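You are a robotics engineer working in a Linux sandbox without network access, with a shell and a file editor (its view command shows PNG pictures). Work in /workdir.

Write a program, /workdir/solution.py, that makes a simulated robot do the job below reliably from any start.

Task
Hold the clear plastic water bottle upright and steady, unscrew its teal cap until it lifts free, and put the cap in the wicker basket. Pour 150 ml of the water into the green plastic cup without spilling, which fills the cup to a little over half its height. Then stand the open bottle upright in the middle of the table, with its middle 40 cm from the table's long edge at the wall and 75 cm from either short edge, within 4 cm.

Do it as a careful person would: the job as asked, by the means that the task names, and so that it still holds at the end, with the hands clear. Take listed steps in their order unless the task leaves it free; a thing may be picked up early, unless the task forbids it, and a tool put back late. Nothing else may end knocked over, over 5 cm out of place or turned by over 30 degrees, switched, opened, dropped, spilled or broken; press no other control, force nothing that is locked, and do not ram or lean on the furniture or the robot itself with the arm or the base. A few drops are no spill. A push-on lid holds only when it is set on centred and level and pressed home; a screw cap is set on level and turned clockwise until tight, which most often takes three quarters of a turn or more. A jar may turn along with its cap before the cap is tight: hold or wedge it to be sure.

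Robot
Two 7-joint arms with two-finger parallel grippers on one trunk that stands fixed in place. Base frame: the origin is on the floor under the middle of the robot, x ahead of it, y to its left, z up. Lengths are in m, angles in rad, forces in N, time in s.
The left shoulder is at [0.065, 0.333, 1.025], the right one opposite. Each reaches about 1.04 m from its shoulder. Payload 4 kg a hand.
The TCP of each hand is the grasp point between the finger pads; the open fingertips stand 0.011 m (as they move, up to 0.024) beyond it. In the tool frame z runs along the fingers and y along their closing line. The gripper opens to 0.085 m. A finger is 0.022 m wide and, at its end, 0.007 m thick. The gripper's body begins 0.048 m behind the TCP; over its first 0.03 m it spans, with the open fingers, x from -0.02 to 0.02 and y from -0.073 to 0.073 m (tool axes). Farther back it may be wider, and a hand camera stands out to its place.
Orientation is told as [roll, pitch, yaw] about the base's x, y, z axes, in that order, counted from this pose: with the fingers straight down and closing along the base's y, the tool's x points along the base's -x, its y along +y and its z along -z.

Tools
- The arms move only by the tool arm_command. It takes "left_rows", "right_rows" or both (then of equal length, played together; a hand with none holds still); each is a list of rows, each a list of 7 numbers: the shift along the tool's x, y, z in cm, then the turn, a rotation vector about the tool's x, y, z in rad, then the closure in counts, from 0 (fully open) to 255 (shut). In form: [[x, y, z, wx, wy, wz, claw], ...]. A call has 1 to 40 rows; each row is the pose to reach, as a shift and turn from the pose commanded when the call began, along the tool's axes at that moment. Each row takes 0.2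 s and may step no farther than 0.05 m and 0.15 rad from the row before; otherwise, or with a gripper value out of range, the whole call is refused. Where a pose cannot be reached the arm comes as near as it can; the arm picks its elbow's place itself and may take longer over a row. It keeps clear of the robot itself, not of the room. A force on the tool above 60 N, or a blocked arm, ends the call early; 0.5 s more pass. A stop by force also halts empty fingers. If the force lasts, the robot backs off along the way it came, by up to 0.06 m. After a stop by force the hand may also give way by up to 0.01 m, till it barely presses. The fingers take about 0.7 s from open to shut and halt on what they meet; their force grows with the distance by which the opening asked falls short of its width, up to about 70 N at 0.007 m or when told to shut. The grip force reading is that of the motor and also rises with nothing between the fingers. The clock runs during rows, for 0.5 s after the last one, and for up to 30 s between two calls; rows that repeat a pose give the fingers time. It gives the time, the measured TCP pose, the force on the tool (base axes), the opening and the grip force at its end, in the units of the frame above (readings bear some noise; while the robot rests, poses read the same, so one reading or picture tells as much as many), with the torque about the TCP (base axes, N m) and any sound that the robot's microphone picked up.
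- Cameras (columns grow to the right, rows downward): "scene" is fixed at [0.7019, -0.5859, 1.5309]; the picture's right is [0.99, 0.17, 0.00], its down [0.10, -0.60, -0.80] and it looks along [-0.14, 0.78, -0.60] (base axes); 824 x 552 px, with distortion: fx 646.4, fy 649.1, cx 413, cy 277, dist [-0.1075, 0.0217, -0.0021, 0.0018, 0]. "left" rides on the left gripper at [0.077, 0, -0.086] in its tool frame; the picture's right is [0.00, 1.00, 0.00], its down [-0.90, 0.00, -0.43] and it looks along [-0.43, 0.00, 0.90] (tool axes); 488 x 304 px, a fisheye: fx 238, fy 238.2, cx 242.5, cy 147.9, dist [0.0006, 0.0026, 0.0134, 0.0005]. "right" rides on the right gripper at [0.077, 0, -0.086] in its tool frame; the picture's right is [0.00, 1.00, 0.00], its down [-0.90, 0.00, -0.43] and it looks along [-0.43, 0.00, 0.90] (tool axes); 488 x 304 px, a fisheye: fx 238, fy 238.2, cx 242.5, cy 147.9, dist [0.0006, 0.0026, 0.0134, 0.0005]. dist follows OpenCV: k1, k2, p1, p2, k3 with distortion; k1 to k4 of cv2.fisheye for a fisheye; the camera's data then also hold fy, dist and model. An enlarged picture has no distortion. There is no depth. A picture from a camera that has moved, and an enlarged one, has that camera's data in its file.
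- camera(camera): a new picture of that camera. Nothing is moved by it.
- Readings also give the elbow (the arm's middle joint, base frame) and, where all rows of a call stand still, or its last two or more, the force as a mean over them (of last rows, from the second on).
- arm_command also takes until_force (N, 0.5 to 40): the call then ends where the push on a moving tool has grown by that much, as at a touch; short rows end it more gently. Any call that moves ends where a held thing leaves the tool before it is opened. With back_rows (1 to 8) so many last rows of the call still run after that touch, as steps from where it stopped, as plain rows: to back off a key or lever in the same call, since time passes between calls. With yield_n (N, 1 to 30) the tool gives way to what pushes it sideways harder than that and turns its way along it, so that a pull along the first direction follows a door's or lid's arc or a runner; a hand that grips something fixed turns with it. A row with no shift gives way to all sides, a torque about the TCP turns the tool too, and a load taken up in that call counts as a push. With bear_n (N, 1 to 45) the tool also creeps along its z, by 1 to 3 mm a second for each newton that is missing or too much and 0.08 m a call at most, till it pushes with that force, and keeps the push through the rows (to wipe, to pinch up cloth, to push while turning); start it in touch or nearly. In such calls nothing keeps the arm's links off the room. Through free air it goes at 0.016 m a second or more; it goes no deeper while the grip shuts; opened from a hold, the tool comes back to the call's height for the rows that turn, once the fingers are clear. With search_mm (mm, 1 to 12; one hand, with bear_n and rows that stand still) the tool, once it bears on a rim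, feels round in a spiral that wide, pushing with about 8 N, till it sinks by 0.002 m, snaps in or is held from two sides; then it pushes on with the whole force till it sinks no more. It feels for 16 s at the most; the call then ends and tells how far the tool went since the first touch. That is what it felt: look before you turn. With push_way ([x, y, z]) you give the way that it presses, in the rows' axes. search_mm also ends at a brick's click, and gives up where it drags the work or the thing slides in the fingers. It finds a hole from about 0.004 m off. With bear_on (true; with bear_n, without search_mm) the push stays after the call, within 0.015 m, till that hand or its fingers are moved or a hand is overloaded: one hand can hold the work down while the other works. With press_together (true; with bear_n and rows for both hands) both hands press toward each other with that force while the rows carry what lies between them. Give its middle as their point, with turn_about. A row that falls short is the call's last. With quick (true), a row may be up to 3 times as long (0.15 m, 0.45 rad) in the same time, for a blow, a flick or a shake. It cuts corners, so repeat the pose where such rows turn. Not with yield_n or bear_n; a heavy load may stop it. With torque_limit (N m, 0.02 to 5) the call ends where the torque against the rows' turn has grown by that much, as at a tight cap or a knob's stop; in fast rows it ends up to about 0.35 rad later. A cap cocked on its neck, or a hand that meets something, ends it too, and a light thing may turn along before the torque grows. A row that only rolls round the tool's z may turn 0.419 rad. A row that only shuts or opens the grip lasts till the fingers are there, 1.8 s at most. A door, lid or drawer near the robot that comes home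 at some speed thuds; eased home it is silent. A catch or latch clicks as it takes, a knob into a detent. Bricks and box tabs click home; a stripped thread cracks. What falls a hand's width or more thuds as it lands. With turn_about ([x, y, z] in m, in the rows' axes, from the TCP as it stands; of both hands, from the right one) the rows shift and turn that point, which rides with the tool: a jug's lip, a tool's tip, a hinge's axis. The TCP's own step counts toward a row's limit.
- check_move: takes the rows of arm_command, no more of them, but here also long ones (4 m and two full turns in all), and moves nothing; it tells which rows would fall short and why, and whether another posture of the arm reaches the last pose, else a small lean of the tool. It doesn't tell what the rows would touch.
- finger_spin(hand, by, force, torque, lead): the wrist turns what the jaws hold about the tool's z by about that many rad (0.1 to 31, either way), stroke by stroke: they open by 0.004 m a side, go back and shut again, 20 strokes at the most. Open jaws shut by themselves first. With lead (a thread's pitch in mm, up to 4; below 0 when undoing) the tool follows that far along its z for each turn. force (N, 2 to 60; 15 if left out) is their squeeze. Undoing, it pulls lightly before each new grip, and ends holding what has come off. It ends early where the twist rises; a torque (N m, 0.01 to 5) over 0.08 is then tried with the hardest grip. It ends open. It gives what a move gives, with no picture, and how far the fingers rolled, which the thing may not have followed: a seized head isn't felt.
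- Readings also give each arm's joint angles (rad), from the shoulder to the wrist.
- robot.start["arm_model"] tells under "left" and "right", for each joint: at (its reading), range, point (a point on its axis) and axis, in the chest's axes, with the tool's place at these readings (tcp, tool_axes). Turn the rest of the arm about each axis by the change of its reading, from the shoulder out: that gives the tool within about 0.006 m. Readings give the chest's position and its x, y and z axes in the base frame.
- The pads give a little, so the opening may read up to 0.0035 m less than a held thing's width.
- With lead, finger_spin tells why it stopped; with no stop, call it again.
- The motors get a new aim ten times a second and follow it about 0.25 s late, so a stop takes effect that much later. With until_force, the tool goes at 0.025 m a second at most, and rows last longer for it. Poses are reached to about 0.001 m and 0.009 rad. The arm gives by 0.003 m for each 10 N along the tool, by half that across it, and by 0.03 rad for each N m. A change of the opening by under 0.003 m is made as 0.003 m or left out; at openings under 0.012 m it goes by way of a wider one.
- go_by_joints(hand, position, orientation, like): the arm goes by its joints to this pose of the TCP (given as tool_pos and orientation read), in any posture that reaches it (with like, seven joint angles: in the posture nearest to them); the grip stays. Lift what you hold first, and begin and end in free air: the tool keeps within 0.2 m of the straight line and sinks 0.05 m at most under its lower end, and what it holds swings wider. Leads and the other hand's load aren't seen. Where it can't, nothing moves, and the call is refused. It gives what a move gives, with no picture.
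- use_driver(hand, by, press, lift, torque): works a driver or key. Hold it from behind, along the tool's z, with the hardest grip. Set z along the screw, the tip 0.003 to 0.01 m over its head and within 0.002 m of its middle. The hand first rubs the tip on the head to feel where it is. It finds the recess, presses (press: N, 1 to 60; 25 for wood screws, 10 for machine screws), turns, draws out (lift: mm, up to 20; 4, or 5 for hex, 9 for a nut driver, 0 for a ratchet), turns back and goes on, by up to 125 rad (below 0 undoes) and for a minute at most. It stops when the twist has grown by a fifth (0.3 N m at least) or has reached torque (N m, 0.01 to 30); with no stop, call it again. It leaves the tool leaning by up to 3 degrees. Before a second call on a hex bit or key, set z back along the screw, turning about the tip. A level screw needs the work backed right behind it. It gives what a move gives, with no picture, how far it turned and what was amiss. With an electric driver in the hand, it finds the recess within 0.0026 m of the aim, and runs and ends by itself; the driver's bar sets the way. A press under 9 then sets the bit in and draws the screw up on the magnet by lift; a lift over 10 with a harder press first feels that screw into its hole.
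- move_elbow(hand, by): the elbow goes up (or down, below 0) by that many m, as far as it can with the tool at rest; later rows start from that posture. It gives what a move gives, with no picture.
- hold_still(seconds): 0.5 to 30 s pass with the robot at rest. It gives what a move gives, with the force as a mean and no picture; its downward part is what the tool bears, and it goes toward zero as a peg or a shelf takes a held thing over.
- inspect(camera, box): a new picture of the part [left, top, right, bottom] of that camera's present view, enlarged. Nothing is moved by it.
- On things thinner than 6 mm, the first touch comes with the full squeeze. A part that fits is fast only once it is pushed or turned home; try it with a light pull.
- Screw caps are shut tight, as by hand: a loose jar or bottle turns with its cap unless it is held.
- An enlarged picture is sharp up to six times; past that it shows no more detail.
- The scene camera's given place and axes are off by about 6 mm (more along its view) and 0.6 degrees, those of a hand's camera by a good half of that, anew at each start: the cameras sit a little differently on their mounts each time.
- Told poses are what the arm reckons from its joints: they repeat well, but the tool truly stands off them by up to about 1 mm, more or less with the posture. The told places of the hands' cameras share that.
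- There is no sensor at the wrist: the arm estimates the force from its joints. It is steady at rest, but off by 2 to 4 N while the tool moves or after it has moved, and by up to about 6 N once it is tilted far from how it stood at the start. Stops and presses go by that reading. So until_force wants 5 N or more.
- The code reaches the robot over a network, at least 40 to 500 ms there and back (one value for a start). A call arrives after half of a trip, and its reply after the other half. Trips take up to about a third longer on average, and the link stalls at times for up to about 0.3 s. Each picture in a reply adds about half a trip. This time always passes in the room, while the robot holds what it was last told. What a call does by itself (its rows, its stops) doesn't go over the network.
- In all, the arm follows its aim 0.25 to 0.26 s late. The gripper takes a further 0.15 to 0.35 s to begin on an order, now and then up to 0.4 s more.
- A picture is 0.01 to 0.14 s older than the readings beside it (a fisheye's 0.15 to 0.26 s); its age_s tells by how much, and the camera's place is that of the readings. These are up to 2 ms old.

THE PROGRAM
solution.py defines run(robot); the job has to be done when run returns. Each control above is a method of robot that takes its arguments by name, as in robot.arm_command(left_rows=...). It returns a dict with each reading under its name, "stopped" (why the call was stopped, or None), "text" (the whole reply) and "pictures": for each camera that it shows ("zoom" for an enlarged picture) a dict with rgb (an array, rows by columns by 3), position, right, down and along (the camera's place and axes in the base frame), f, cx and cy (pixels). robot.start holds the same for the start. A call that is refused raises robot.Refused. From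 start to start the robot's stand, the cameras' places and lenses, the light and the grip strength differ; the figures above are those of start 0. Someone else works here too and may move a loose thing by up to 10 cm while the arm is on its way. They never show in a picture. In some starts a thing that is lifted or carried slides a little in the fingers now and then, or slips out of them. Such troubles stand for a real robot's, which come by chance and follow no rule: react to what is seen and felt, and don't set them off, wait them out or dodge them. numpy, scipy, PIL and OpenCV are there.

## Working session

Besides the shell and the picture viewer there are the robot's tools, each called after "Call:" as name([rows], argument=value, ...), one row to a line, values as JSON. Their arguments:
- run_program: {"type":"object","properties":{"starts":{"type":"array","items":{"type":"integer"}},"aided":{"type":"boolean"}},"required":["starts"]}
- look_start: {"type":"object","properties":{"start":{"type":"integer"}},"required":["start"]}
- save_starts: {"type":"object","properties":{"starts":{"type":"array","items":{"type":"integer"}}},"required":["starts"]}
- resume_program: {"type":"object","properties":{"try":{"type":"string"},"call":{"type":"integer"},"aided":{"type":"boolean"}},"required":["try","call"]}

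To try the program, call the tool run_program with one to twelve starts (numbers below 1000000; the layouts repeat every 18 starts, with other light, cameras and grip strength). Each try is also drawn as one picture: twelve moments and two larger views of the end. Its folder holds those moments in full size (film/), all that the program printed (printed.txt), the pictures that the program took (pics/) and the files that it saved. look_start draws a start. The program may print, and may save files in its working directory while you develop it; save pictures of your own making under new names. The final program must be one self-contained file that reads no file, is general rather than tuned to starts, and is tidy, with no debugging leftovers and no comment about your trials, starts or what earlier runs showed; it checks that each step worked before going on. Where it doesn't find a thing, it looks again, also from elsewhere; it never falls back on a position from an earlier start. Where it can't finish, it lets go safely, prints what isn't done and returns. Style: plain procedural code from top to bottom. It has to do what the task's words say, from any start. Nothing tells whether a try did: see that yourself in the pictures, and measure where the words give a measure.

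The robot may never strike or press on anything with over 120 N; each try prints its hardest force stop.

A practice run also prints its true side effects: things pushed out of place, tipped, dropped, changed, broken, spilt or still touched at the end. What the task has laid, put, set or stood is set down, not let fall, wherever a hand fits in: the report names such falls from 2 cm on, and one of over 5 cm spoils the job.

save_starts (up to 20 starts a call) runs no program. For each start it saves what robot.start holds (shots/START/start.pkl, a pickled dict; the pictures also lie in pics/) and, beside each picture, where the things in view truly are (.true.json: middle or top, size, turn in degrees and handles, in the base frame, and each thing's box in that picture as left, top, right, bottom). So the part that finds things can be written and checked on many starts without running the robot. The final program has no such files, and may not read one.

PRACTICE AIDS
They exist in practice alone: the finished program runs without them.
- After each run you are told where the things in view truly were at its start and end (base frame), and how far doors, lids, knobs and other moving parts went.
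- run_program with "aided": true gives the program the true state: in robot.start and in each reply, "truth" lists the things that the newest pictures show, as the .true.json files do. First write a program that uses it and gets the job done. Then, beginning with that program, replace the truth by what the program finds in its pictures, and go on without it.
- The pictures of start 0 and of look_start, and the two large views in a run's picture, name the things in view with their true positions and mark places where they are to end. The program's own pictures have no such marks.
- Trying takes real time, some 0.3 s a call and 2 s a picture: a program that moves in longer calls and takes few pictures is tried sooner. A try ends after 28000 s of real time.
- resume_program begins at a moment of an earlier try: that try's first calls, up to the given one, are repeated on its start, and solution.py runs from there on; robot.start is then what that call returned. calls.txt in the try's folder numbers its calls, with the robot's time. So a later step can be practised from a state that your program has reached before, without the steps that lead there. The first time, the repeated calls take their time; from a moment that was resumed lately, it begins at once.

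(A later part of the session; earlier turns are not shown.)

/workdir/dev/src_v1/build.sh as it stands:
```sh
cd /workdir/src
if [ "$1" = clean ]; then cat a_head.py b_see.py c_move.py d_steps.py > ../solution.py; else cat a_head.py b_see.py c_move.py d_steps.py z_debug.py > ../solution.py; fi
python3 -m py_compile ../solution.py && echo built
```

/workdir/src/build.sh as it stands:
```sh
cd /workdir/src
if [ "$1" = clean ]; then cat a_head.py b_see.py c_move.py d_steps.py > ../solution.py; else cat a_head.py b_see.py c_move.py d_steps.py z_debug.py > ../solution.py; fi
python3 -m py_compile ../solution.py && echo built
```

```bash
cd /workdir; cat src/b_see.py src/c_move.py
```

```text
# ---------------------------------------------------------------- finding things in pictures

def pixels(pic, points):
    v = (points - pic['position']) @ np.array([pic['right'], pic['down'], pic['along']]).T
    depth = np.maximum(v[..., 2], 1e-3)
    x, y = v[..., 0] / depth, v[..., 1] / depth
    if pic.get('model') == 'fisheye':
        r = np.hypot(x, y) + 1e-9
        angle = np.arctan(r)
        scale = angle * np.polyval([*pic['dist'][::-1], 1], angle ** 2) / r
        x, y = x * scale, y * scale
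    elif pic.get('dist') is not None:
        k1, k2, p1, p2, k3 = pic['dist']
        r2 = np.minimum(x * x + y * y, 2.0)
        scale = np.polyval([k3, k2, k1, 1], r2)
        x, y = (x * scale + 2 * p1 * x * y + p2 * (r2 + 2 * x * x),
                y * scale + 2 * p2 * x * y + p1 * (r2 + 2 * y * y))
    return np.stack([pic['f'] * x + pic['cx'], pic.get('fy', pic['f']) * y + pic['cy']], -1)


def sample(pic, image, points):
    """The image's values where these points show; 0 outside the picture."""
    uv = pixels(pic, points)
    return map_coordinates(image, [uv[..., 1], uv[..., 0]], order=1)


def smooth(pic, sigma=0.7):
    return cv2.GaussianBlur(pic['rgb'].astype(np.float32), (0, 0), sigma)


def colour(pic, name):
    """How much each pixel has the named colour, from 0 to 1."""
    hsv = cv2.cvtColor(smooth(pic), cv2.COLOR_RGB2HSV)
    low, high = np.array(COLOURS[name], np.float32)
    return np.clip((np.minimum(hsv - low, high - hsv) / np.float32([12, 0.12, 8])).min(2) + 0.5, 0, 1)


def tealness(pic):
    red, green, blue = cv2.split(smooth(pic))
    return ((green + blue) / 2 - red) / 250


def fit_edges(pic, image, points, normals, axes, steps, first_reach=5):
    """The shift along axes that lays the points on edges where the image falls off along their normals."""
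    shift = np.zeros(3)
    for step, reach in zip(steps, (first_reach, 5, 5)):
        shifts = shift + step * grid(*[np.arange(-reach, reach + 1)] * len(axes)) @ axes
        at, across = points + shifts[:, None], normals * max(step, 0.0006)
        score = np.clip(sample(pic, image, at - across) - sample(pic, image, at + across), -0.5, 0.5).mean(1)
        shift = shifts[score.argmax()]
    return shift, score.max()


def sight_axes(pic, point):
    """Two axes across the line of sight and a longer one along it, where a picture tells least."""
    return frame(point - pic['position'], np.array(pic['right'])).T * [[1], [1], [2.5]]


def find_mount(pic, hand):
    """Where a hand's camera truly sits (tool axes), from the edges of the open finger pads."""
    edges = [([-8, 42.5, 10.5], [8, 42.5, 10.5], [0, 0.7, -0.7]), ([-10.6, 42.7, -24], [-10.6, 42.7, 7], [0.7, 0.7, 0]),
             ([11, 43.8, -24], [11, 43.8, 9], [0, -1, 0]), ([11, 49.3, -24], [11, 49.3, -3], [0, 1, 0]),
             ([11, 45, -26.4], [11, 49, -26.4], [0, 0, -1]), ([-11, 42.5, -25.9], [-11, 44, -25.9], [0, 0, 1])]
    points = np.concatenate([np.linspace(a, b, 8) for a, b, _ in edges]) / 1000
    normals = np.repeat([n for _, _, n in edges], 8, 0)
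    points, normals = (np.r_[v, v * [1, -1, 1]] for v in (points, normals))
    tcp, axes = tool_pose(hand)
    shift, score = fit_edges(pic, np.log(smooth(pic).max(2) + 10), tcp + points @ axes.T, normals @ axes.T,
                             axes.T * [[1], [1], [1.4]], (0.0018, 0.0006, 0.0002))
    return axes.T @ (pic['position'] - shift - tcp) if score > 0.3 else None


def find_table(pic):
    """The middle of the table top, from its outline in a hand's picture and its known length."""
    mask = cv2.morphologyEx((colour(pic, 'wood') > 0.5).astype(np.uint8), cv2.MORPH_OPEN, np.ones((3, 3)))
    outlines = [c for c in cv2.findContours(mask, cv2.RETR_EXTERNAL, cv2.CHAIN_APPROX_NONE)[0]
                if cv2.contourArea(c) > 300]
    if not outlines:
        return None
    lens = np.array([[pic['f'], 0, pic['cx']], [0, pic['fy'], pic['cy']], [0, 0, 1]])
    xy = cv2.fisheye.undistortPoints(np.concatenate(outlines).astype(float), lens, np.array(pic['dist'], float))[:, 0]
    rays = np.c_[xy, np.ones(len(xy))] @ np.array([pic['right'], pic['down'], pic['along']])
    middle, sides, _ = cv2.minAreaRect((rays[:, :2] / -rays[:, 2:]).astype(np.float32))
    height = TABLE_LENGTH / max(sides)
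    if abs(min(sides) * height - TABLE_DEPTH) > 0.04:
        return None
    return pic['position'] + height * np.array([*middle, -1])


def places(near, step):
    """Places on the table to try: round near, or all over it."""
    middle, half = (state['table'], (TABLE_DEPTH / 2, TABLE_LENGTH / 2)) if near is None else (near, (0.13, 0.13))
    return middle + grid(*[np.arange(-h, h, step) for h in half], [0.0])


def find_round_thing(pic, name, parts, near, least):
    """Where an upright round thing stands. Each part is a weight and marks as (to the camera, aside, up)."""
    feet = places(near, 0.005)
    front = unit((pic['position'] - feet) * [1, 1, 0])
    axes = np.stack([front, np.cross(UP, front), np.broadcast_to(UP, front.shape)], 1)
    image = colour(pic, name)
    score = sum(weight * sample(pic, image, feet[:, None] + marks @ axes).mean(1) for weight, marks in parts)
    best = (score > score.max() - 0.03) & (apart(feet, feet[score.argmax()]) < 0.03)
    return feet[best].mean(0) if score.max() > least else None


def arc(radius, height, degrees, count):
    return radius * heading(np.radians(np.linspace(-degrees, degrees, count))) + height * UP


def find_cap(pic, near=None, height=CAP_TOP - 0.008):
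    """The place under the cap, which is at this height over the table."""
    parts = [(1.0, arc(0.008, height, 144, 5)),
             (-1.0, np.r_[grid([0], [-0.026, 0.026], [height]), -arc(0.026, -height - 0.014, 70, 4),
                          arc(0.026, height - 0.018, 70, 4)])]
    return find_round_thing(pic, 'teal', parts, near, 0.85)


def find_loose_cap(pic, near=None):
    """The cap where it lies on the table or in the basket. The held bottle's own teal is blanked out first."""
    foot = tool_pose('right')[0] - GRIP_HEIGHT * UP
    outline = pixels(pic, foot + np.r_[arc(0.045, 0.05, 180, 13), arc(0.035, CAP_TOP, 180, 13)])
    rgb = cv2.fillConvexPoly(pic['rgb'].copy(), cv2.convexHull(outline.astype(np.int32)), (0, 0, 0))
    return find_cap(dict(pic, rgb=rgb), near, 0.009)


def find_bottle(pic, near=None):
    """The bottle by the two teal bands of its label; from afar or above, by its cap."""
    low, high = np.mean(BANDS, 1)
    parts = [(0.5, arc(BOTTLE_RADIUS, low, 40, 5)), (0.5, arc(BOTTLE_RADIUS, high, 40, 5)),
             (-1.0, arc(BOTTLE_RADIUS, (low + high) / 2, 50, 5)), (-0.7, arc(BOTTLE_RADIUS, low - 0.02, 50, 3)),
             (-0.7, grid([0], [-0.043, 0.043], [low, high]))]
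    foot = find_round_thing(pic, 'teal', parts, near, 0.6)
    if foot is None and state['capped'] and pic['position'][2] > state['table'][2] + 2 * CAP_TOP:
        return find_cap(pic, near)
    return foot


def find_cup(pic, near=None):
    parts = [(0.5, arc(0.03, CUP_HEIGHT, 150, 6)), (0.5, np.r_[arc(0.025, 0.01, 70, 3), arc(0.028, 0.05, 80, 3)]),
             (-1.0, np.r_[-arc(0.045, -CUP_HEIGHT, 90, 5), arc(0.041, 0, 70, 3), arc(0.043, 0.05, 90, 2)])]
    return find_round_thing(pic, 'green', parts, near, 0.6)


def find_basket(pic, near=None):
    """The basket's place and the angle of its long side. Parts out of view, or behind fingers or cap, don't count."""
    wicker = cv2.morphologyEx(colour(pic, 'wicker'), cv2.MORPH_CLOSE, np.ones((3, 3)))
    shown = 1 - cv2.dilate(np.maximum(colour(pic, 'finger'), colour(pic, 'teal')), None)
    image = cv2.blur((2 * wicker - 1) * shown, (3, 3))
    cells = state['table'] + 0.01 * grid(np.arange(-60, 61), np.arange(-90, 91), [0]).reshape(121, 181, 3)
    rim, floor = (sample(pic, image, cells + height * UP) for height in (BASKET_HEIGHT, 0.01))
    offsets = 0.01 * grid(np.arange(-22, 23), np.arange(-22, 23), [0]).reshape(45, 45, 3)
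    possible = (abs(cells - state['table'])[..., :2] < [TABLE_DEPTH / 2 - 0.05, TABLE_LENGTH / 2 - 0.05]).all(-1)
    if near is not None:
        possible &= apart(cells, near) < 0.15
    best = (0.3, None)
    for angle in np.radians(np.arange(-90, 90, 5)):
        beyond = (abs(offsets @ turned(UP, angle))[..., :2] - BASKET_HALF).max(-1)
        top, foot, around = (np.float32(m / m.sum()) for m in (beyond < 0, beyond < -0.035, abs(beyond - 0.025) < 0.015))
        parts = ((rim, top), (np.minimum(floor, 0), foot), (-np.maximum(rim, 0) / 4, around))
        score = possible * sum(cv2.filter2D(layer, -1, shape) for layer, shape in parts)
        if score.max() > best[0]:
            best = score.max(), np.r_[cells[np.unravel_index(score.argmax(), score.shape)], angle]
    return best[1]


def fit_label(pic, foot):
    """The upright bottle's foot, exactly, from a close view of the label's bands."""
    facing = frame(UP, pic['position'] - foot)
    points, normals = [], []
    for low, high in BANDS:
        ends = arc(BOTTLE_RADIUS, 0, np.degrees(np.arccos(BOTTLE_RADIUS / apart(pic['position'], foot))), 2)
        points += [arc(BOTTLE_RADIUS, low, 65, 9), arc(BOTTLE_RADIUS, high, 65, 9)]
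        normals += [np.tile(-UP, (9, 1)), np.tile(UP, (9, 1))]
        points += [ends + height * UP for height in np.linspace(low + 0.002, high - 0.002, 4)]
        normals += [unit(ends)] * 4
    points.append(-arc(BOTTLE_RADIUS, -BANDS[1][1], 65, 9))
    normals.append(np.tile(UP, (9, 1)))
    shift, score = fit_edges(pic, tealness(pic), foot + np.concatenate(points) @ facing.T,
                             np.concatenate(normals) @ facing.T, sight_axes(pic, foot + 0.1 * UP),
                             (0.003, 0.001, 0.0003))
    return foot + shift, score


def fit_cap(pic, top):
    """The middle of the cap's bright top face, seen from above."""
    rim = arc(CAP_RADIUS, 0, 175, 36)
    shift, score = fit_edges(pic, tealness(pic), top + rim, unit(rim), sight_axes(pic, top), (0.003, 0.001, 0.0003))
    return top + shift, score


def fit_rim(pic, rim):
    """The middle of the cup's rim, from its bright crest; the crest's size gives the distance."""
    image, out = smooth(pic)[..., 1], heading(np.linspace(0, 2 * np.pi, 120, endpoint=False))
    design = np.c_[out[:, :2], np.ones(len(out))]
    for reach in (0.009, 0.005, 0.003, 0.003):
        offsets = np.arange(-reach, reach, 0.0001)
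        values = sample(pic, image, rim + out[:, None] * (RIM_RADIUS + offsets)[:, None])
        crest = np.minimum(values[:, 10:-10] - values[:, :-20], values[:, 10:-10] - values[:, 20:])
        found = offsets[10:-10][crest.argmax(1)]
        fit = least_squares(lambda x: design @ x - found, np.zeros(3), loss='cauchy', f_scale=0.0004)
        dx, dy, wider = fit.x
        rim = pic['position'] + (rim + [dx, dy, 0] - pic['position']) * RIM_RADIUS / (RIM_RADIUS + wider)
    return rim, np.mean(abs(fit.fun) < 0.0005)


def fit_ring(pic):
    """The place of the bottle's neck ring in the right hand's axes; it lies in the plane between the pads."""
    tcp, axes = tool_pose('right')
    out = np.tile(np.roll(arc(1, 0, 172, 24), 1, axis=1), (2, 1))
    points = state['ring'] + out * np.repeat(RING_RADII, 24)[:, None]
    shift, score = fit_edges(pic, tealness(pic), tcp + points @ axes.T, out * np.repeat([-1, 1], 24)[:, None] @ axes.T,
                             axes.T[[0, 2]], (0.002, 0.0007, 0.0003), first_reach=22)
    return state['ring'] + axes.T @ shift, score


def water_in_cup(pic, rim):
    """Millilitres in the cup, from where the far wall's green gives way to the water's grey; 0 if none shows."""
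    red, green, blue = cv2.split(smooth(pic, 1.0))
    grey = (red + blue) / 2 / (green + 10)
    far_side = arc(1, 0, 65, 27) @ frame(UP, rim - pic['position']).T
    depths = np.arange(0.015, CUP_DEPTH, 0.0002)[:, None, None]
    wall = rim + (CUP_INNER_RADIUS - CUP_TAPER * depths) * far_side - depths * UP
    sight = pic['position'] - wall
    shown = apart(wall + sight * depths / sight[..., 2:], rim) < CUP_INNER_RADIUS - 0.0015
    profile = [np.percentile(row[ok], 35) for row, ok in zip(sample(pic, grey, wall), shown) if ok.sum() > 8]
    step = np.convolve(profile, np.repeat([1, -1], 8) / 8, 'valid')
    if step.max() < 0.06:
        return 0.0
    depth = depths[step.argmax() + 8].item() - 0.0001
    top, bottom = CUP_INNER_RADIUS - CUP_TAPER * depth, CUP_INNER_RADIUS - CUP_TAPER * CUP_DEPTH
    return 1e6 * np.pi / 3 * (CUP_DEPTH - depth) * (top * top + top * bottom + bottom * bottom)


# ---------------------------------------------------------------- moving and looking

def reading(hand, name):
    return state['reading'][hand + '_' + name]


def play(robot, hand, rows, **options):
    """Runs rows of shift (m) and turn in the tool's axes. Tells whether a force or torque ended them."""
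    rows = [[*(100 * np.array(row[:3], float)).tolist(), *map(float, row[3:]), state['claw'][hand]] for row in rows]
    state['reading'] = robot.arm_command(**{hand + '_rows': rows}, **options)
    stopped = state['reading']['stopped']
    if stopped and 'left the tool' in stopped:
        raise Slipped(f'the {hand} hand lost its hold')
    if stopped and not options:
        raise Stuck(f'the {hand} arm was {stopped}')
    return bool(stopped)


def follow(robot, hand, poses, **options):
    for first in range(0, len(poses), 40):
        tcp, axes = tool_pose(hand)
        rows = [[*axes.T @ (p - tcp), *Rotation.from_matrix(axes.T @ a).as_rotvec()] for p, a in poses[first:first + 40]]
        if play(robot, hand, rows, **options):
            return True
    return False


def line(start, end, step, turn, ease=True):
    """Poses from start to end, at most step and turn apart."""
    rotation = Rotation.from_matrix(end[1] @ start[1].T).as_rotvec()
    length = max(np.linalg.norm(end[0] - start[0]) / step, np.linalg.norm(rotation) / turn, 0.1)
    shares = np.linspace(0, 1, int(np.ceil(length * (1.5 if ease else 1))) + 1)[1:]
    shares = shares ** 2 * (3 - 2 * shares) if ease else shares
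    return [(start[0] + s * (end[0] - start[0]), turned(rotation, s) @ start[1]) for s in shares]


def move(robot, hand, position, axes=None, step=0.04, turn=0.13, within=0.01):
    start = tool_pose(hand)
    follow(robot, hand, line(start, (position, start[1] if axes is None else axes), step, turn))
    if np.linalg.norm(tool_pose(hand)[0] - position) > within:
        raise Stuck(f'the {hand} hand cannot reach {np.round(position, 2)}')


def rise(robot, hand, height, **options):
    """Straight up, till the TCP is at least this high over the table."""
    tcp = tool_pose(hand)[0]
    if tcp[2] < state['table'][2] + height - 0.002:
        move(robot, hand, np.r_[tcp[:2], state['table'][2] + height], **options)


def feel(robot, hand, position, force):
    """Moves slowly towards the position, and tells whether the hand touched something on the way."""
    start = tool_pose(hand)
    return follow(robot, hand, line(start, (position, start[1]), 0.003, 1, ease=False), until_force=force)


def roll(robot, hand, angle):
    for _ in range(2):
        play(robot, hand, [[0, 0, 0, 0, 0, a] for a in np.linspace(0, angle / 2, 6)[1:]])


def grip(robot, hand, claw):
    """Sets the closure and gives the grip force. Letting go on purpose is no slip."""
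    state['claw'][hand] = int(claw)
    state['reading'] = robot.arm_command(**{hand + '_rows': [[0, 0, 0, 0, 0, 0, int(claw)]] * 2})
    return reading(hand, 'gripper_force')


def wait(robot, seconds):
    state['reading'] = robot.hold_still(seconds=seconds)


def change_posture(robot, hand, position, axes, like):
    """Goes to the pose with the joints near like. Where that is refused, it goes half the way by rows first."""
    with warnings.catch_warnings():
        warnings.simplefilter('ignore')
        orientation = Rotation.from_matrix(axes @ FINGERS_DOWN).as_euler('xyz')
    target = dict(hand=hand, position=np.array(position, float).tolist(), orientation=orientation.tolist())
    for _ in range(3):
        try:
            state['reading'] = robot.go_by_joints(**target, like=like)
            break
        except robot.Refused:
            way = line(tool_pose(hand), (np.array(position), axes), 0.04, 0.13)
            follow(robot, hand, way[:(len(way) + 1) // 2])
    else:
        state['reading'] = robot.go_by_joints(**target)
    if state['reading']['stopped']:
        error = Slipped if 'left the tool' in state['reading']['stopped'] else Stuck
        raise error(f"the {hand} arm was {state['reading']['stopped']}")


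def corrected(pic, camera):
    if camera not in state['mount']:
        return pic
    tcp, axes = tool_pose(camera)
    return dict(pic, position=tcp + axes @ state['mount'][camera])


def look(robot, camera):
    return corrected(robot.camera(camera=camera)['pictures'][camera], camera)


def zoom(robot, camera, pic, point, half):
    """An enlarged picture of what lies within half of this point, as pic shows it."""
    size = np.array(pic['rgb'].shape[1::-1])
    reach = min(half * pic['f'] / np.linalg.norm(point - pic['position']), size[1] / 2)
    middle = np.clip(pixels(pic, point), reach, size - reach)
    reply = robot.inspect(camera=camera, box=[int(v) for v in (*middle - reach, *middle + reach)])
    return corrected(reply['pictures']['zoom'], camera)


def survey_view(robot, aside=0.0):
    """Takes the left hand up to where its camera overlooks the table, and gives the picture."""
    if 'table' in state:
        rise(robot, 'left', 0.33, within=0.1)
    eye = np.array([0.40, 0.2 + aside, 1.44])
    change_posture(robot, 'left', *viewing_pose(eye, eye + [0.32, -aside / 2, -0.65], np.array([1.0, 0, 1])),
                   like=[0.5, -0.3, -0.1, 1.6, 0.3, 1.2, -0.6])
    return look(robot, 'left')


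def search(robot, name, find, pic, near=None):
    """Finds a thing in this picture; failing that, in new ones from other places."""
    found = find(pic, near)
    for aside in (0.0, 0.12, -0.12):
        if found is None:
            found = find(survey_view(robot, aside))
        if found is None and aside == 0:
            found = find(look(robot, 'scene'))
    if found is None:
        raise Stuck(f'the {name} is nowhere to be seen')
    return found


def glance(robot):
    """Notes where the cup and the basket are now, as far as the left camera shows them."""
    pic = look(robot, 'left')
    for name, find in (('cup', find_cup), ('basket', find_basket)):
        found = find(pic, state[name][:3])
        if found is not None:
            state[name] = found


# ---------------------------------------------------------------- where there is room

def in_basket(points):
    """Places in the basket's own axes."""
    return (points - state['basket'][:3]) @ turned(UP, state['basket'][3])


def gap(points):
    """The level distance of places from cup and basket; below 0 within them."""
    beyond = abs(in_basket(points)[..., :2]) - BASKET_HALF
    to_basket = np.linalg.norm(np.maximum(beyond, 0), axis=-1) + np.minimum(beyond.max(-1), 0)
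    return np.minimum(to_basket, apart(points, state['cup']) - RIM_RADIUS)


def room_for_hand(feet, along):
    """The gap to cup and basket of the right hand that holds the bottle at these feet, its fingers along."""
    outline = ((0.0, 0.058), (0.04, 0.073), (0.1, 0.073), (0.16, 0.073), (0.24, 0.055), (0.32, 0.055))
    return np.min([gap(feet - back * along) - radius for back, radius in outline], 0)


def right_reaches(feet, along):
    wrist = apart(feet - WRIST_TO_TCP * along, SHOULDERS['right'])
    return (wrist > 0.275) & (wrist < 0.69)


def left_reaches(points, along=-UP):
    return np.linalg.norm(points - WRIST_TO_TCP * along - SHOULDERS['left'], axis=-1) < 0.693


def best_hold(feet, cost):
    """Of these places for the bottle, the best one, and the way that the right fingers point there."""
    feet, along = feet[:, None], heading(HOLD_YAWS)
    room = room_for_hand(feet, along)
    total = cost[:, None] + 0.03 * abs(HOLD_YAWS - 0.3) - 3 * np.minimum(room, 0.03) - 5 * np.minimum(room, 0.008)
    total += ~(right_reaches(feet, along) & right_reaches(feet - 0.12 * along, along))
    place, yaw = np.unravel_index(total.argmin(), total.shape)
    return feet[place, 0], along[yaw]
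```

```bash
cd /workdir; cat src/z_debug.py; cat dev/summ.py; ls runs | tail -30; ls dev
```

```text
# ---- debug harness (not part of the program)
import pickle as _pk, time as _time
np.set_printoptions(precision=4, suppress=True, linewidth=200)
_T = {}
_print = print
_LOG = open('log.txt', 'w')
def _log(*a):
    _print(*a, file=_LOG, flush=True)
_N = [0]
def _truth(r):
    for t in r.get('truth', []) or []:
        if t['name'] in ('water bottle', 'plastic cup', 'wicker basket') or (t['name'] == 'bottle cap' and abs(t['size'][0] - 0.033) < 0.002 and abs(t['size'][2] - 0.016) < 0.002):
            old = _T.get(t['name'])
            if old and t['name'] in ('plastic cup', 'wicker basket') and np.linalg.norm(np.subtract(old['centre'], t['centre'])) > 0.003:
                _log('   !!MOVED', t['name'], old['centre'], t['centre'], t['yaw']); print('!!MOVED', t['name'], _N[0])
            _T[t['name']] = t
def _tr():
    if 'water bottle' not in _T: return ''
    b = _T['water bottle']; p, R = tool_pose('right')
    return f" B={b['centre']} tilt={b['tilt']} yaw={b['yaw']} inR={np.round(1000 * R.T @ (np.array(b['centre']) - p))} cap={_T.get('bottle cap', {}).get('centre')}"
class _Robot:
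    def __init__(s, r): s.r = r; s.start = r.start; s.Refused = r.Refused
    def __getattr__(s, n):
        def call(**k):
            r = getattr(s.r, n)(**k); _truth(r); _N[0] += 1
            heard = [l for l in r['text'].split('\n') if l.startswith('heard')]
            if n in ('arm_command', 'go_by_joints', 'hold_still'):
                h = 'left' if 'left_rows' in k or k.get('hand') == 'left' else 'right'
                state['reading'] = r
                _log(f"  #{_N[0]} {r['time_s']} {n[:3]} {h[0]} n={len(k.get(h + '_rows', []))} p={r[h + '_tool_pos']} c={state['claw'][h]} w={r[h + '_gripper_width']} g={r[h + '_gripper_force']} F={r.get(h + '_mean force', r[h + '_ft_force'])} Mz={r[h + '_moment'][2]} q={np.round(r[h + '_joint angles'], 1).tolist()}{_tr()}", heard or '', (r['stopped'] or '')[:75])
            return r
        return call
def _wrap(name, save=False):
    f = globals()[name]
    def g(*a, **k):
        t = _time.process_time()
        if not save: _log(f'>> {name}')
        out = f(*a, **k)
        if save:
            _log(f'  #{_N[0]} {name} -> {out} cpu={_time.process_time() - t:.2f}')
            _pk.dump({'args': a, 'kw': k, 'out': out, 'state': {x: y for x, y in state.items() if x != 'reading'}, 'reading': {x: y for x, y in state['reading'].items() if x not in ('pictures', 'arm_model')}, 'truth': dict(_T)}, open(f'd_{_N[0]:03d}_{name}.pkl', 'wb'))
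        return out
    g.__name__ = name
    globals()[name] = g
for _n in ('find_mount', 'find_loose_cap', 'find_table', 'find_bottle', 'find_cap', 'find_cup', 'find_basket', 'fit_label', 'fit_cap', 'fit_rim', 'fit_ring', 'water_in_cup'): _wrap(_n, True)
for _n in ('survey', 'take_bottle', 'approach_bottle', 'carry_bottle', 'set_bottle_down', 'sight_cap', 'twist_cap_off', 'stow_cap', 'line_up_with_cup', 'stand_upright', 'pour', 'pour_most', 'top_up', 'stand_bottle_in_the_middle', 'pick_up_cap'):
    if _n in globals(): _wrap(_n)
_run = run
def run(robot):
    _T.clear(); _N[0] = 0; _truth(robot.start)
    _run(_Robot(robot))
    print('END', {k: v for k, v in state.items() if k in ('poured', 'table', 'bottle', 'cup')})
import sys,re,os
import numpy as np
for d in sys.argv[1:]:
    f=d+'/log.txt' if os.path.exists(d+'/log.txt') else d+'/printed.txt'
    L=open(f).read().split('\n'); print('==',d)
    grips=[]; pour=[]; other=[]; steps=[]; sc={}; rings=[]; twist=[]
    lastc=None; cur=None
    for l in L:
        m=re.match(r'\s+#(\d+) ([\d.]+) (\w+) (\w) n=(\d+) p=\[(.*?)\] c=(\d+) w=([\d.]+) g=([\d.]+) F=\[(.*?)\]',l)
        if m:
            if m[4]=='r':
                c=int(m[7])
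                if c!=lastc and c>50: grips.append(f'{c}:{float(m[8])*1000:.1f}/{m[9]}')
                lastc=c
            if cur=='twist_cap_off' and m[7]=='255': twist.append(f"{m[6].split(',')[2].strip()}/{m[10].split(',')[2].strip()}")
            if 'heard' in l or ('stopped' in l and 'as much as' not in l): other.append(l[:20]+l[l.find(']',l.find('q=[')):][-110:])
        m=re.match(r'\s+#(\d+) water_in_cup -> ([\d.]+)',l)
        if m and (float(m[2])>0 or pour): pour.append(f'{float(m[2]):.0f}')
        if l.startswith('>>'): cur=l[3:]; steps.append(l[3:].replace('_bottle','').replace('_with_cup','').replace('_in_the_middle',''))
        m=re.match(r'\s+#(\d+) (fit_\w+) -> \(array\(\[(.*?)\]\), np.float\d+\(([-\d.e]+)',l)
        if m:
            sc.setdefault(m[2][4:],[]).append(float(m[4]))
            if m[2]=='fit_ring': rings.append([float(x) for x in m[3].split(',')])
        m=re.match(r'\s+#(\d+) (find_\w+) -> None',l)
        if m: other.append(f'#{m[1]} {m[2]} None')
        if 'MOVED' in l or 'Not done' in l: other.append(l)
    s=' '.join(steps).replace('survey take approach carry set_down take sight_cap twist_cap_off stow_cap pour line_up carry pour_most top_up stand_upright stand carry set_down','(usual)')
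    print(' steps',s,'| grips',' '.join(grips),'| twist',' '.join(twist)); print(' pour',' '.join(pour), '| min', {k:round(min(v),3) for k,v in sc.items()}, 'ring', rings and (np.round(1000*np.min(rings,0))[[0,2]], np.round(1000*np.max(rings,0))[[0,2]]))
    if other: print(' ',' | '.join(other))
061_start2
061_start3
061_start4
061_start5
061_start6
061_start7
062_start0
062_start1
062_start10
062_start11
062_start2
062_start3
062_start4
062_start5
062_start6
062_start7
062_start8
062_start9
063_start0
063_start1
063_start10
063_start11
063_start2
063_start3
063_start4
063_start5
063_start6
063_start7
063_start8
063_start9
bot.py
botlev.py
cal.py
cal2.py
cal3.py
col.py
counter
cupcal.py
cupcal2.py
e1.py
e2.py
e3.py
e4.py
e5.py
e6.py
e7.py
e8.py
e9.py
fing.py
go.py
gs.py
gw.py
gw2.py
gw3.py
gw4.py
gw5.py
gw6.py
gw7.py
k2.py
k3.py
kin.py
lib0.py
mk3.sh
mk5.sh
mont.py
seq.py
short.py
src_v1
strips.pkl
summ.py
t1.py
t2.py
t3.py
tb.py
tb2.py
tb3.py
tb4.py
tc.py
tm.py
tm2.py
tr.py
tw.py
util.py
view.py
wv.py
x1.py
x10.py
x11.py
x12.py
x13.py
x14.py
x15.py
x16.py
x17.py
x3.py
x4.py
x5.py
x6.py
x7.py
x8.py
x9.py
y1.py
y2.py
y3.py
y4.py
y4c.py
```

```bash
cd /workdir; sh src/build.sh clean; wc -l solution.py; tail -5 solution.py
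```

```text
built
1002 solution.py
        return
    if 'table' in state:
        attempt(robot, free_left_hand)
        attempt(robot, free_right_hand)
    print('Not done:', '; '.join(words for _, words in steps) + '.')
```

Call:
run_program(starts=[54,55,56,57,58,59,60,61,62,63,64,65])

```text
start 54: the program ran to its end; ended at 232 s after 133 calls; force stops 0; side effects: none; picture: runs/064_start54/film.png
truly, at the start (base frame, m): water bottle middle [0.67, 0.12, 0.906], turned -90.0 degrees; plastic cup middle [0.67, -0.08, 0.84], turned -90.0 degrees; wooden table top [0.85, 0.15, 0.79], turned -90.0 degrees; bottle cap middle [0.67, 0.12, 1.018], turned -90.0 degrees
truly, at the end (base frame, m): water bottle middle [0.848, 0.152, 0.906], turned -89.0 degrees; plastic cup middle [0.67, -0.08, 0.84], turned -90.0 degrees; wooden table top [0.85, 0.15, 0.79], turned -90.0 degrees; wicker basket middle [0.65, 0.4, 0.845], turned 0.0 degrees; bottle cap middle [1.109, 0.057, 0.975], turned -88.0 degrees; bottle cap middle [1.111, 0.176, 0.94], turned -87.0 degrees; bottle cap middle [0.612, 0.401, 0.806], turned 99.0 degrees; flip lid middle [1.085, 0.302, 0.969], turned to -0.0 degrees (shut 0.0, open 150.0); bottle cap middle [1.106, -0.059, 0.975], turned -102.0 degrees; lotion bottle middle [1.109, 0.057, 0.884], turned -88.0 degrees; lotion bottle middle [1.085, 0.302, 0.877], turned -90.0 degrees
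truly, parts that move: wipes lid turns from 0 (shut) to 172 (open) degrees: 163.2 at the start, 163.2 to 163.2 on the way, 163.2 at the end; flip lid turns from 0 (shut) to 150 (open) degrees: -0 at the start, -0 to -0 on the way, -0 at the end
The cup holds about 153 ml.

start 55: the program ran to its end; ended at 212 s after 137 calls; force stops 0; side effects: none; picture: runs/064_start55/film.png
truly, at the start (base frame, m): water bottle middle [0.62, 0.07, 0.906], turned -90.0 degrees; plastic cup middle [0.62, -0.13, 0.84], turned -90.0 degrees; wooden table top [0.8, 0.1, 0.79], turned -90.0 degrees; bottle cap middle [0.62, 0.07, 1.018], turned -90.0 degrees
truly, at the end (base frame, m): water bottle middle [0.795, 0.109, 0.906], turned -89.0 degrees; plastic cup middle [0.62, -0.13, 0.84], turned -90.0 degrees; wooden table top [0.8, 0.1, 0.79], turned -90.0 degrees; wicker basket middle [0.6, 0.35, 0.845], turned 0.0 degrees; bottle cap middle [1.059, 0.007, 0.975], turned -88.0 degrees; bottle cap middle [0.559, 0.348, 0.806], turned 101.0 degrees; bottle cap middle [1.061, 0.126, 0.94], turned -87.0 degrees; flip lid middle [1.035, 0.252, 0.969], turned to -0.0 degrees (shut 0.0, open 150.0); bottle cap middle [1.056, -0.109, 0.975], turned -102.0 degrees; lotion bottle middle [1.035, 0.252, 0.877], turned -90.0 degrees; lotion bottle middle [1.059, 0.007, 0.884], turned -88.0 degrees
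truly, parts that move: wipes lid turns from 0 (shut) to 172 (open) degrees: 163.2 at the start, 163.2 to 163.2 on the way, 163.2 at the end; flip lid turns from 0 (shut) to 150 (open) degrees: -0 at the start, -0 to -0 on the way, -0 at the end
The cup holds about 151 ml.

start 56: the program ran to its end; ended at 225 s after 133 calls; force stops 0; side effects: none; picture: runs/064_start56/film.png
truly, at the start (base frame, m): water bottle middle [0.67, 0.07, 0.906], turned -90.0 degrees; plastic cup middle [0.67, -0.13, 0.84], turned -90.0 degrees; wooden table top [0.85, 0.1, 0.79], turned -90.0 degrees; bottle cap middle [0.67, 0.07, 1.018], turned -90.0 degrees; wicker basket middle [0.65, 0.35, 0.845], turned 0.0 degrees
truly, at the end (base frame, m): water bottle middle [0.857, 0.091, 0.906], turned -89.0 degrees; plastic cup middle [0.67, -0.13, 0.84], turned -90.0 degrees; wooden table top [0.85, 0.1, 0.79], turned -90.0 degrees; bottle cap middle [1.109, 0.007, 0.975], turned -88.0 degrees; wicker basket middle [0.65, 0.35, 0.845], turned 0.0 degrees; bottle cap middle [1.111, 0.126, 0.94], turned -87.0 degrees; flip lid middle [1.085, 0.252, 0.969], turned to -0.0 degrees (shut 0.0, open 150.0); bottle cap middle [1.106, -0.109, 0.975], turned -102.0 degrees; lotion bottle middle [1.109, 0.007, 0.884], turned -88.0 degrees; lotion bottle middle [1.085, 0.252, 0.877], turned -90.0 degrees; powder bottle middle [1.111, 0.126, 0.863], turned -87.0 degrees
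truly, parts that move: wipes lid turns from 0 (shut) to 172 (open) degrees: 163.2 at the start, 163.2 to 163.2 on the way, 163.2 at the end; flip lid turns from 0 (shut) to 150 (open) degrees: -0 at the start, -0 to -0 on the way, -0 at the end
The cup holds about 153 ml.

start 57: the program ran to its end; ended at 241 s after 131 calls; force stops 0; side effects: none; picture: runs/064_start57/film.png
truly, at the start (base frame, m): water bottle middle [0.67, 0.12, 0.906], turned -90.0 degrees; plastic cup middle [0.67, -0.08, 0.84], turned -90.0 degrees; wooden table top [0.85, 0.15, 0.79], turned -90.0 degrees; bottle cap middle [0.67, 0.12, 1.018], turned -90.0 degrees
truly, at the end (base frame, m): water bottle middle [0.848, 0.149, 0.906], turned -89.0 degrees; plastic cup middle [0.67, -0.08, 0.84], turned -90.0 degrees; wooden table top [0.85, 0.15, 0.79], turned -90.0 degrees; wicker basket middle [0.65, 0.4, 0.845], turned 0.0 degrees; bottle cap middle [1.109, 0.057, 0.975], turned -88.0 degrees; bottle cap middle [0.613, 0.396, 0.806], turned 89.0 degrees; bottle cap middle [1.111, 0.176, 0.94], turned -87.0 degrees; flip lid middle [1.085, 0.302, 0.969], turned to -0.0 degrees (shut 0.0, open 150.0); bottle cap middle [1.106, -0.059, 0.975], turned -102.0 degrees; lotion bottle middle [1.109, 0.057, 0.884], turned -88.0 degrees; lotion bottle middle [1.085, 0.302, 0.877], turned -90.0 degrees
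truly, parts that move: wipes lid turns from 0 (shut) to 172 (open) degrees: 163.2 at the start, 163.2 to 163.2 on the way, 163.2 at the end; flip lid turns from 0 (shut) to 150 (open) degrees: -0 at the start, -0 to -0 on the way, -0 at the end
The cup holds about 153 ml.

start 58: the program ran to its end; ended at 209 s after 137 calls; force stops 0; side effects: none; picture: runs/064_start58/film.png
truly, at the start (base frame, m): water bottle middle [0.62, 0.07, 0.906], turned -90.0 degrees; plastic cup middle [0.62, -0.13, 0.84], turned -90.0 degrees; wooden table top [0.8, 0.1, 0.79], turned -90.0 degrees; bottle cap middle [0.62, 0.07, 1.018], turned -90.0 degrees
truly, at the end (base frame, m): water bottle middle [0.799, 0.101, 0.906], turned -89.0 degrees; plastic cup middle [0.62, -0.13, 0.84], turned -90.0 degrees; wooden table top [0.8, 0.1, 0.79], turned -90.0 degrees; wicker basket middle [0.6, 0.35, 0.845], turned 0.0 degrees; bottle cap middle [1.059, 0.007, 0.975], turned -88.0 degrees; bottle cap middle [1.061, 0.126, 0.94], turned -87.0 degrees; bottle cap middle [0.562, 0.349, 0.806], turned 90.0 degrees; flip lid middle [1.035, 0.252, 0.969], turned to -0.0 degrees (shut 0.0, open 150.0); bottle cap middle [1.056, -0.109, 0.975], turned -102.0 degrees; lotion bottle middle [1.059, 0.007, 0.884], turned -88.0 degrees; lotion bottle middle [1.035, 0.252, 0.877], turned -90.0 degrees
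truly, parts that move: wipes lid turns from 0 (shut) to 172 (open) degrees: 163.2 at the start, 163.2 to 163.2 on the way, 163.2 at the end; flip lid turns from 0 (shut) to 150 (open) degrees: -0 at the start, -0 to -0 on the way, -0 at the end
The cup holds about 151 ml.

start 59: the program ran to its end; ended at 199 s after 137 calls; force stops 0; side effects: none; picture: runs/064_start59/film.png
truly, at the start (base frame, m): water bottle middle [0.67, 0.07, 0.906], turned -90.0 degrees; plastic cup middle [0.67, -0.13, 0.84], turned -90.0 degrees; wooden table top [0.85, 0.1, 0.79], turned -90.0 degrees; bottle cap middle [0.67, 0.07, 1.018], turned -90.0 degrees; wicker basket middle [0.65, 0.35, 0.845], turned 0.0 degrees
truly, at the end (base frame, m): water bottle middle [0.847, 0.097, 0.906], turned -89.0 degrees; plastic cup middle [0.67, -0.13, 0.84], turned -90.0 degrees; wooden table top [0.85, 0.1, 0.79], turned -90.0 degrees; wicker basket middle [0.65, 0.35, 0.845], turned 0.0 degrees; bottle cap middle [1.109, 0.007, 0.975], turned -88.0 degrees; bottle cap middle [0.61, 0.345, 0.806], turned 90.0 degrees; bottle cap middle [1.111, 0.126, 0.94], turned -87.0 degrees; flip lid middle [1.085, 0.252, 0.969], turned to -0.0 degrees (shut 0.0, open 150.0); bottle cap middle [1.106, -0.109, 0.975], turned -102.0 degrees; lotion bottle middle [1.109, 0.007, 0.884], turned -88.0 degrees
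truly, parts that move: wipes lid turns from 0 (shut) to 172 (open) degrees: 163.2 at the start, 163.2 to 163.2 on the way, 163.2 at the end; flip lid turns from 0 (shut) to 150 (open) degrees: -0 at the start, -0 to -0 on the way, -0 at the end
The cup holds about 146 ml.

start 60: the program ran to its end; ended at 205 s after 139 calls; force stops 0; side effects: none; picture: runs/064_start60/film.png
truly, at the start (base frame, m): water bottle middle [0.67, 0.12, 0.906], turned -90.0 degrees; plastic cup middle [0.67, -0.08, 0.84], turned -90.0 degrees; wooden table top [0.85, 0.15, 0.79], turned -90.0 degrees; bottle cap middle [0.67, 0.12, 1.018], turned -90.0 degrees; wicker basket middle [0.65, 0.4, 0.845], turned 0.0 degrees
truly, at the end (base frame, m): water bottle middle [0.845, 0.154, 0.906], turned -89.0 degrees; plastic cup middle [0.67, -0.08, 0.84], turned -90.0 degrees; wooden table top [0.85, 0.15, 0.79], turned -90.0 degrees; wicker basket middle [0.65, 0.4, 0.845], turned 0.0 degrees; bottle cap middle [1.109, 0.057, 0.975], turned -88.0 degrees; bottle cap middle [0.609, 0.391, 0.806], turned 91.0 degrees; bottle cap middle [1.111, 0.176, 0.94], turned -87.0 degrees; flip lid middle [1.085, 0.302, 0.969], turned to -0.0 degrees (shut 0.0, open 150.0); bottle cap middle [1.106, -0.059, 0.975], turned -102.0 degrees; lotion bottle middle [1.109, 0.057, 0.884], turned -88.0 degrees; lotion bottle middle [1.085, 0.302, 0.877], turned -90.0 degrees
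truly, parts that move: wipes lid turns from 0 (shut) to 172 (open) degrees: 163.2 at the start, 163.2 to 163.2 on the way, 163.2 at the end; flip lid turns from 0 (shut) to 150 (open) degrees: -0 at the start, -0 to -0 on the way, -0 at the end
The cup holds about 151 ml.

start 61: the program ran to its end; ended at 212 s after 137 calls; force stops 0; side effects: none; picture: runs/064_start61/film.png
truly, at the start (base frame, m): water bottle middle [0.62, 0.07, 0.906], turned -90.0 degrees; plastic cup middle [0.62, -0.13, 0.84], turned -90.0 degrees; wooden table top [0.8, 0.1, 0.79], turned -90.0 degrees; bottle cap middle [0.62, 0.07, 1.018], turned -90.0 degrees
truly, at the end (base frame, m): water bottle middle [0.795, 0.103, 0.906], turned -88.0 degrees; plastic cup middle [0.62, -0.13, 0.84], turned -90.0 degrees; wooden table top [0.8, 0.1, 0.79], turned -90.0 degrees; wicker basket middle [0.6, 0.35, 0.845], turned 0.0 degrees; bottle cap middle [1.059, 0.007, 0.975], turned -88.0 degrees; bottle cap middle [0.559, 0.35, 0.806], turned 96.0 degrees; bottle cap middle [1.061, 0.126, 0.94], turned -87.0 degrees; flip lid middle [1.035, 0.252, 0.969], turned to -0.0 degrees (shut 0.0, open 150.0); bottle cap middle [1.056, -0.109, 0.975], turned -102.0 degrees; lotion bottle middle [1.059, 0.007, 0.884], turned -88.0 degrees; lotion bottle middle [1.035, 0.252, 0.877], turned -90.0 degrees
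truly, parts that move: wipes lid turns from 0 (shut) to 172 (open) degrees: 163.2 at the start, 163.2 to 163.2 on the way, 163.2 at the end; flip lid turns from 0 (shut) to 150 (open) degrees: -0 at the start, -0 to -0 on the way, -0 at the end
The cup holds about 148 ml.

start 62: the program ran to its end; ended at 222 s after 133 calls; force stops 0; side effects: none; picture: runs/064_start62/film.png
truly, at the start (base frame, m): water bottle middle [0.67, 0.07, 0.906], turned -90.0 degrees; plastic cup middle [0.67, -0.13, 0.84], turned -90.0 degrees; wooden table top [0.85, 0.1, 0.79], turned -90.0 degrees; bottle cap middle [0.67, 0.07, 1.018], turned -90.0 degrees; wicker basket middle [0.65, 0.35, 0.845], turned 0.0 degrees
truly, at the end (base frame, m): water bottle middle [0.849, 0.094, 0.906], turned -89.0 degrees; plastic cup middle [0.67, -0.13, 0.84], turned -90.0 degrees; wooden table top [0.85, 0.1, 0.79], turned -90.0 degrees; wicker basket middle [0.65, 0.35, 0.845], turned 0.0 degrees; bottle cap middle [1.109, 0.007, 0.975], turned -88.0 degrees; bottle cap middle [0.614, 0.342, 0.806], turned 91.0 degrees; bottle cap middle [1.111, 0.126, 0.94], turned -87.0 degrees; flip lid middle [1.085, 0.252, 0.969], turned to -0.0 degrees (shut 0.0, open 150.0); bottle cap middle [1.106, -0.109, 0.975], turned -102.0 degrees; lotion bottle middle [1.109, 0.007, 0.884], turned -88.0 degrees; lotion bottle middle [1.085, 0.252, 0.877], turned -90.0 degrees
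truly, parts that move: wipes lid turns from 0 (shut) to 172 (open) degrees: 163.2 at the start, 163.2 to 163.2 on the way, 163.2 at the end; flip lid turns from 0 (shut) to 150 (open) degrees: -0 at the start, -0 to -0 on the way, -0 at the end
The cup holds about 151 ml.

start 63: the program ran to its end; ended at 201 s after 135 calls; force stops 0; side effects: none; picture: runs/064_start63/film.png
truly, at the start (base frame, m): water bottle middle [0.62, 0.07, 0.906], turned -90.0 degrees; plastic cup middle [0.62, -0.13, 0.84], turned -90.0 degrees; wooden table top [0.8, 0.1, 0.79], turned -90.0 degrees; bottle cap middle [0.62, 0.07, 1.018], turned -90.0 degrees; wicker basket middle [0.6, 0.35, 0.845], turned 0.0 degrees
truly, at the end (base frame, m): water bottle middle [0.796, 0.098, 0.906], turned -88.0 degrees; plastic cup middle [0.62, -0.13, 0.84], turned -90.0 degrees; wooden table top [0.8, 0.1, 0.79], turned -90.0 degrees; wicker basket middle [0.6, 0.35, 0.845], turned 0.0 degrees; bottle cap middle [1.059, 0.007, 0.975], turned -88.0 degrees; bottle cap middle [1.061, 0.126, 0.94], turned -87.0 degrees; bottle cap middle [0.558, 0.349, 0.806], turned 101.0 degrees; flip lid middle [1.035, 0.252, 0.969], turned to -0.0 degrees (shut 0.0, open 150.0); bottle cap middle [1.056, -0.109, 0.975], turned -102.0 degrees; lotion bottle middle [1.059, 0.007, 0.884], turned -88.0 degrees; lotion bottle middle [1.035, 0.252, 0.877], turned -90.0 degrees
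truly, parts that move: wipes lid turns from 0 (shut) to 172 (open) degrees: 163.2 at the start, 163.2 to 163.2 on the way, 163.2 at the end; flip lid turns from 0 (shut) to 150 (open) degrees: -0 at the start, -0 to -0 on the way, -0 at the end
The cup holds about 146 ml.

start 64: the program ran to its end; ended at 209 s after 139 calls; force stops 0; side effects: none; picture: runs/064_start64/film.png
truly, at the start (base frame, m): water bottle middle [0.67, 0.07, 0.906], turned -90.0 degrees; plastic cup middle [0.67, -0.13, 0.84], turned -90.0 degrees; wooden table top [0.85, 0.1, 0.79], turned -90.0 degrees; bottle cap middle [0.67, 0.07, 1.018], turned -90.0 degrees
truly, at the end (base frame, m): water bottle middle [0.844, 0.107, 0.906], turned -89.0 degrees; plastic cup middle [0.67, -0.13, 0.84], turned -90.0 degrees; wooden table top [0.85, 0.1, 0.79], turned -90.0 degrees; wicker basket middle [0.65, 0.35, 0.845], turned 0.0 degrees; bottle cap middle [1.109, 0.007, 0.975], turned -88.0 degrees; bottle cap middle [0.606, 0.346, 0.806], turned 102.0 degrees; bottle cap middle [1.111, 0.126, 0.94], turned -87.0 degrees; flip lid middle [1.085, 0.252, 0.969], turned to -0.0 degrees (shut 0.0, open 150.0); bottle cap middle [1.106, -0.109, 0.975], turned -102.0 degrees; lotion bottle middle [1.109, 0.007, 0.884], turned -88.0 degrees; lotion bottle middle [1.085, 0.252, 0.877], turned -90.0 degrees
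truly, parts that move: wipes lid turns from 0 (shut) to 172 (open) degrees: 163.2 at the start, 163.2 to 163.2 on the way, 163.2 at the end; flip lid turns from 0 (shut) to 150 (open) degrees: -0 at the start, -0 to -0 on the way, -0 at the end
The cup holds about 146 ml.

start 65: the program ran to its end; ended at 229 s after 133 calls; force stops 0; side effects: none; picture: runs/064_start65/film.png
truly, at the start (base frame, m): water bottle middle [0.62, 0.07, 0.906], turned -90.0 degrees; plastic cup middle [0.62, -0.13, 0.84], turned -90.0 degrees; wooden table top [0.8, 0.1, 0.79], turned -90.0 degrees; bottle cap middle [0.62, 0.07, 1.018], turned -90.0 degrees; wicker basket middle [0.6, 0.35, 0.845], turned 0.0 degrees
truly, at the end (base frame, m): water bottle middle [0.795, 0.099, 0.906], turned -89.0 degrees; plastic cup middle [0.62, -0.13, 0.84], turned -90.0 degrees; wooden table top [0.8, 0.1, 0.79], turned -90.0 degrees; wicker basket middle [0.6, 0.35, 0.845], turned 0.0 degrees; bottle cap middle [1.059, 0.007, 0.975], turned -88.0 degrees; bottle cap middle [0.56, 0.349, 0.806], turned 91.0 degrees; bottle cap middle [1.061, 0.126, 0.94], turned -87.0 degrees; flip lid middle [1.035, 0.252, 0.969], turned to -0.0 degrees (shut 0.0, open 150.0); bottle cap middle [1.056, -0.109, 0.975], turned -102.0 degrees; lotion bottle middle [1.059, 0.007, 0.884], turned -88.0 degrees; lotion bottle middle [1.035, 0.252, 0.877], turned -90.0 degrees
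truly, parts that move: wipes lid turns from 0 (shut) to 172 (open) degrees: 163.2 at the start, 163.2 to 163.2 on the way, 163.2 at the end; flip lid turns from 0 (shut) to 150 (open) degrees: -0 at the start, -0 to -0 on the way, -0 at the end
The cup holds about 154 ml.
```

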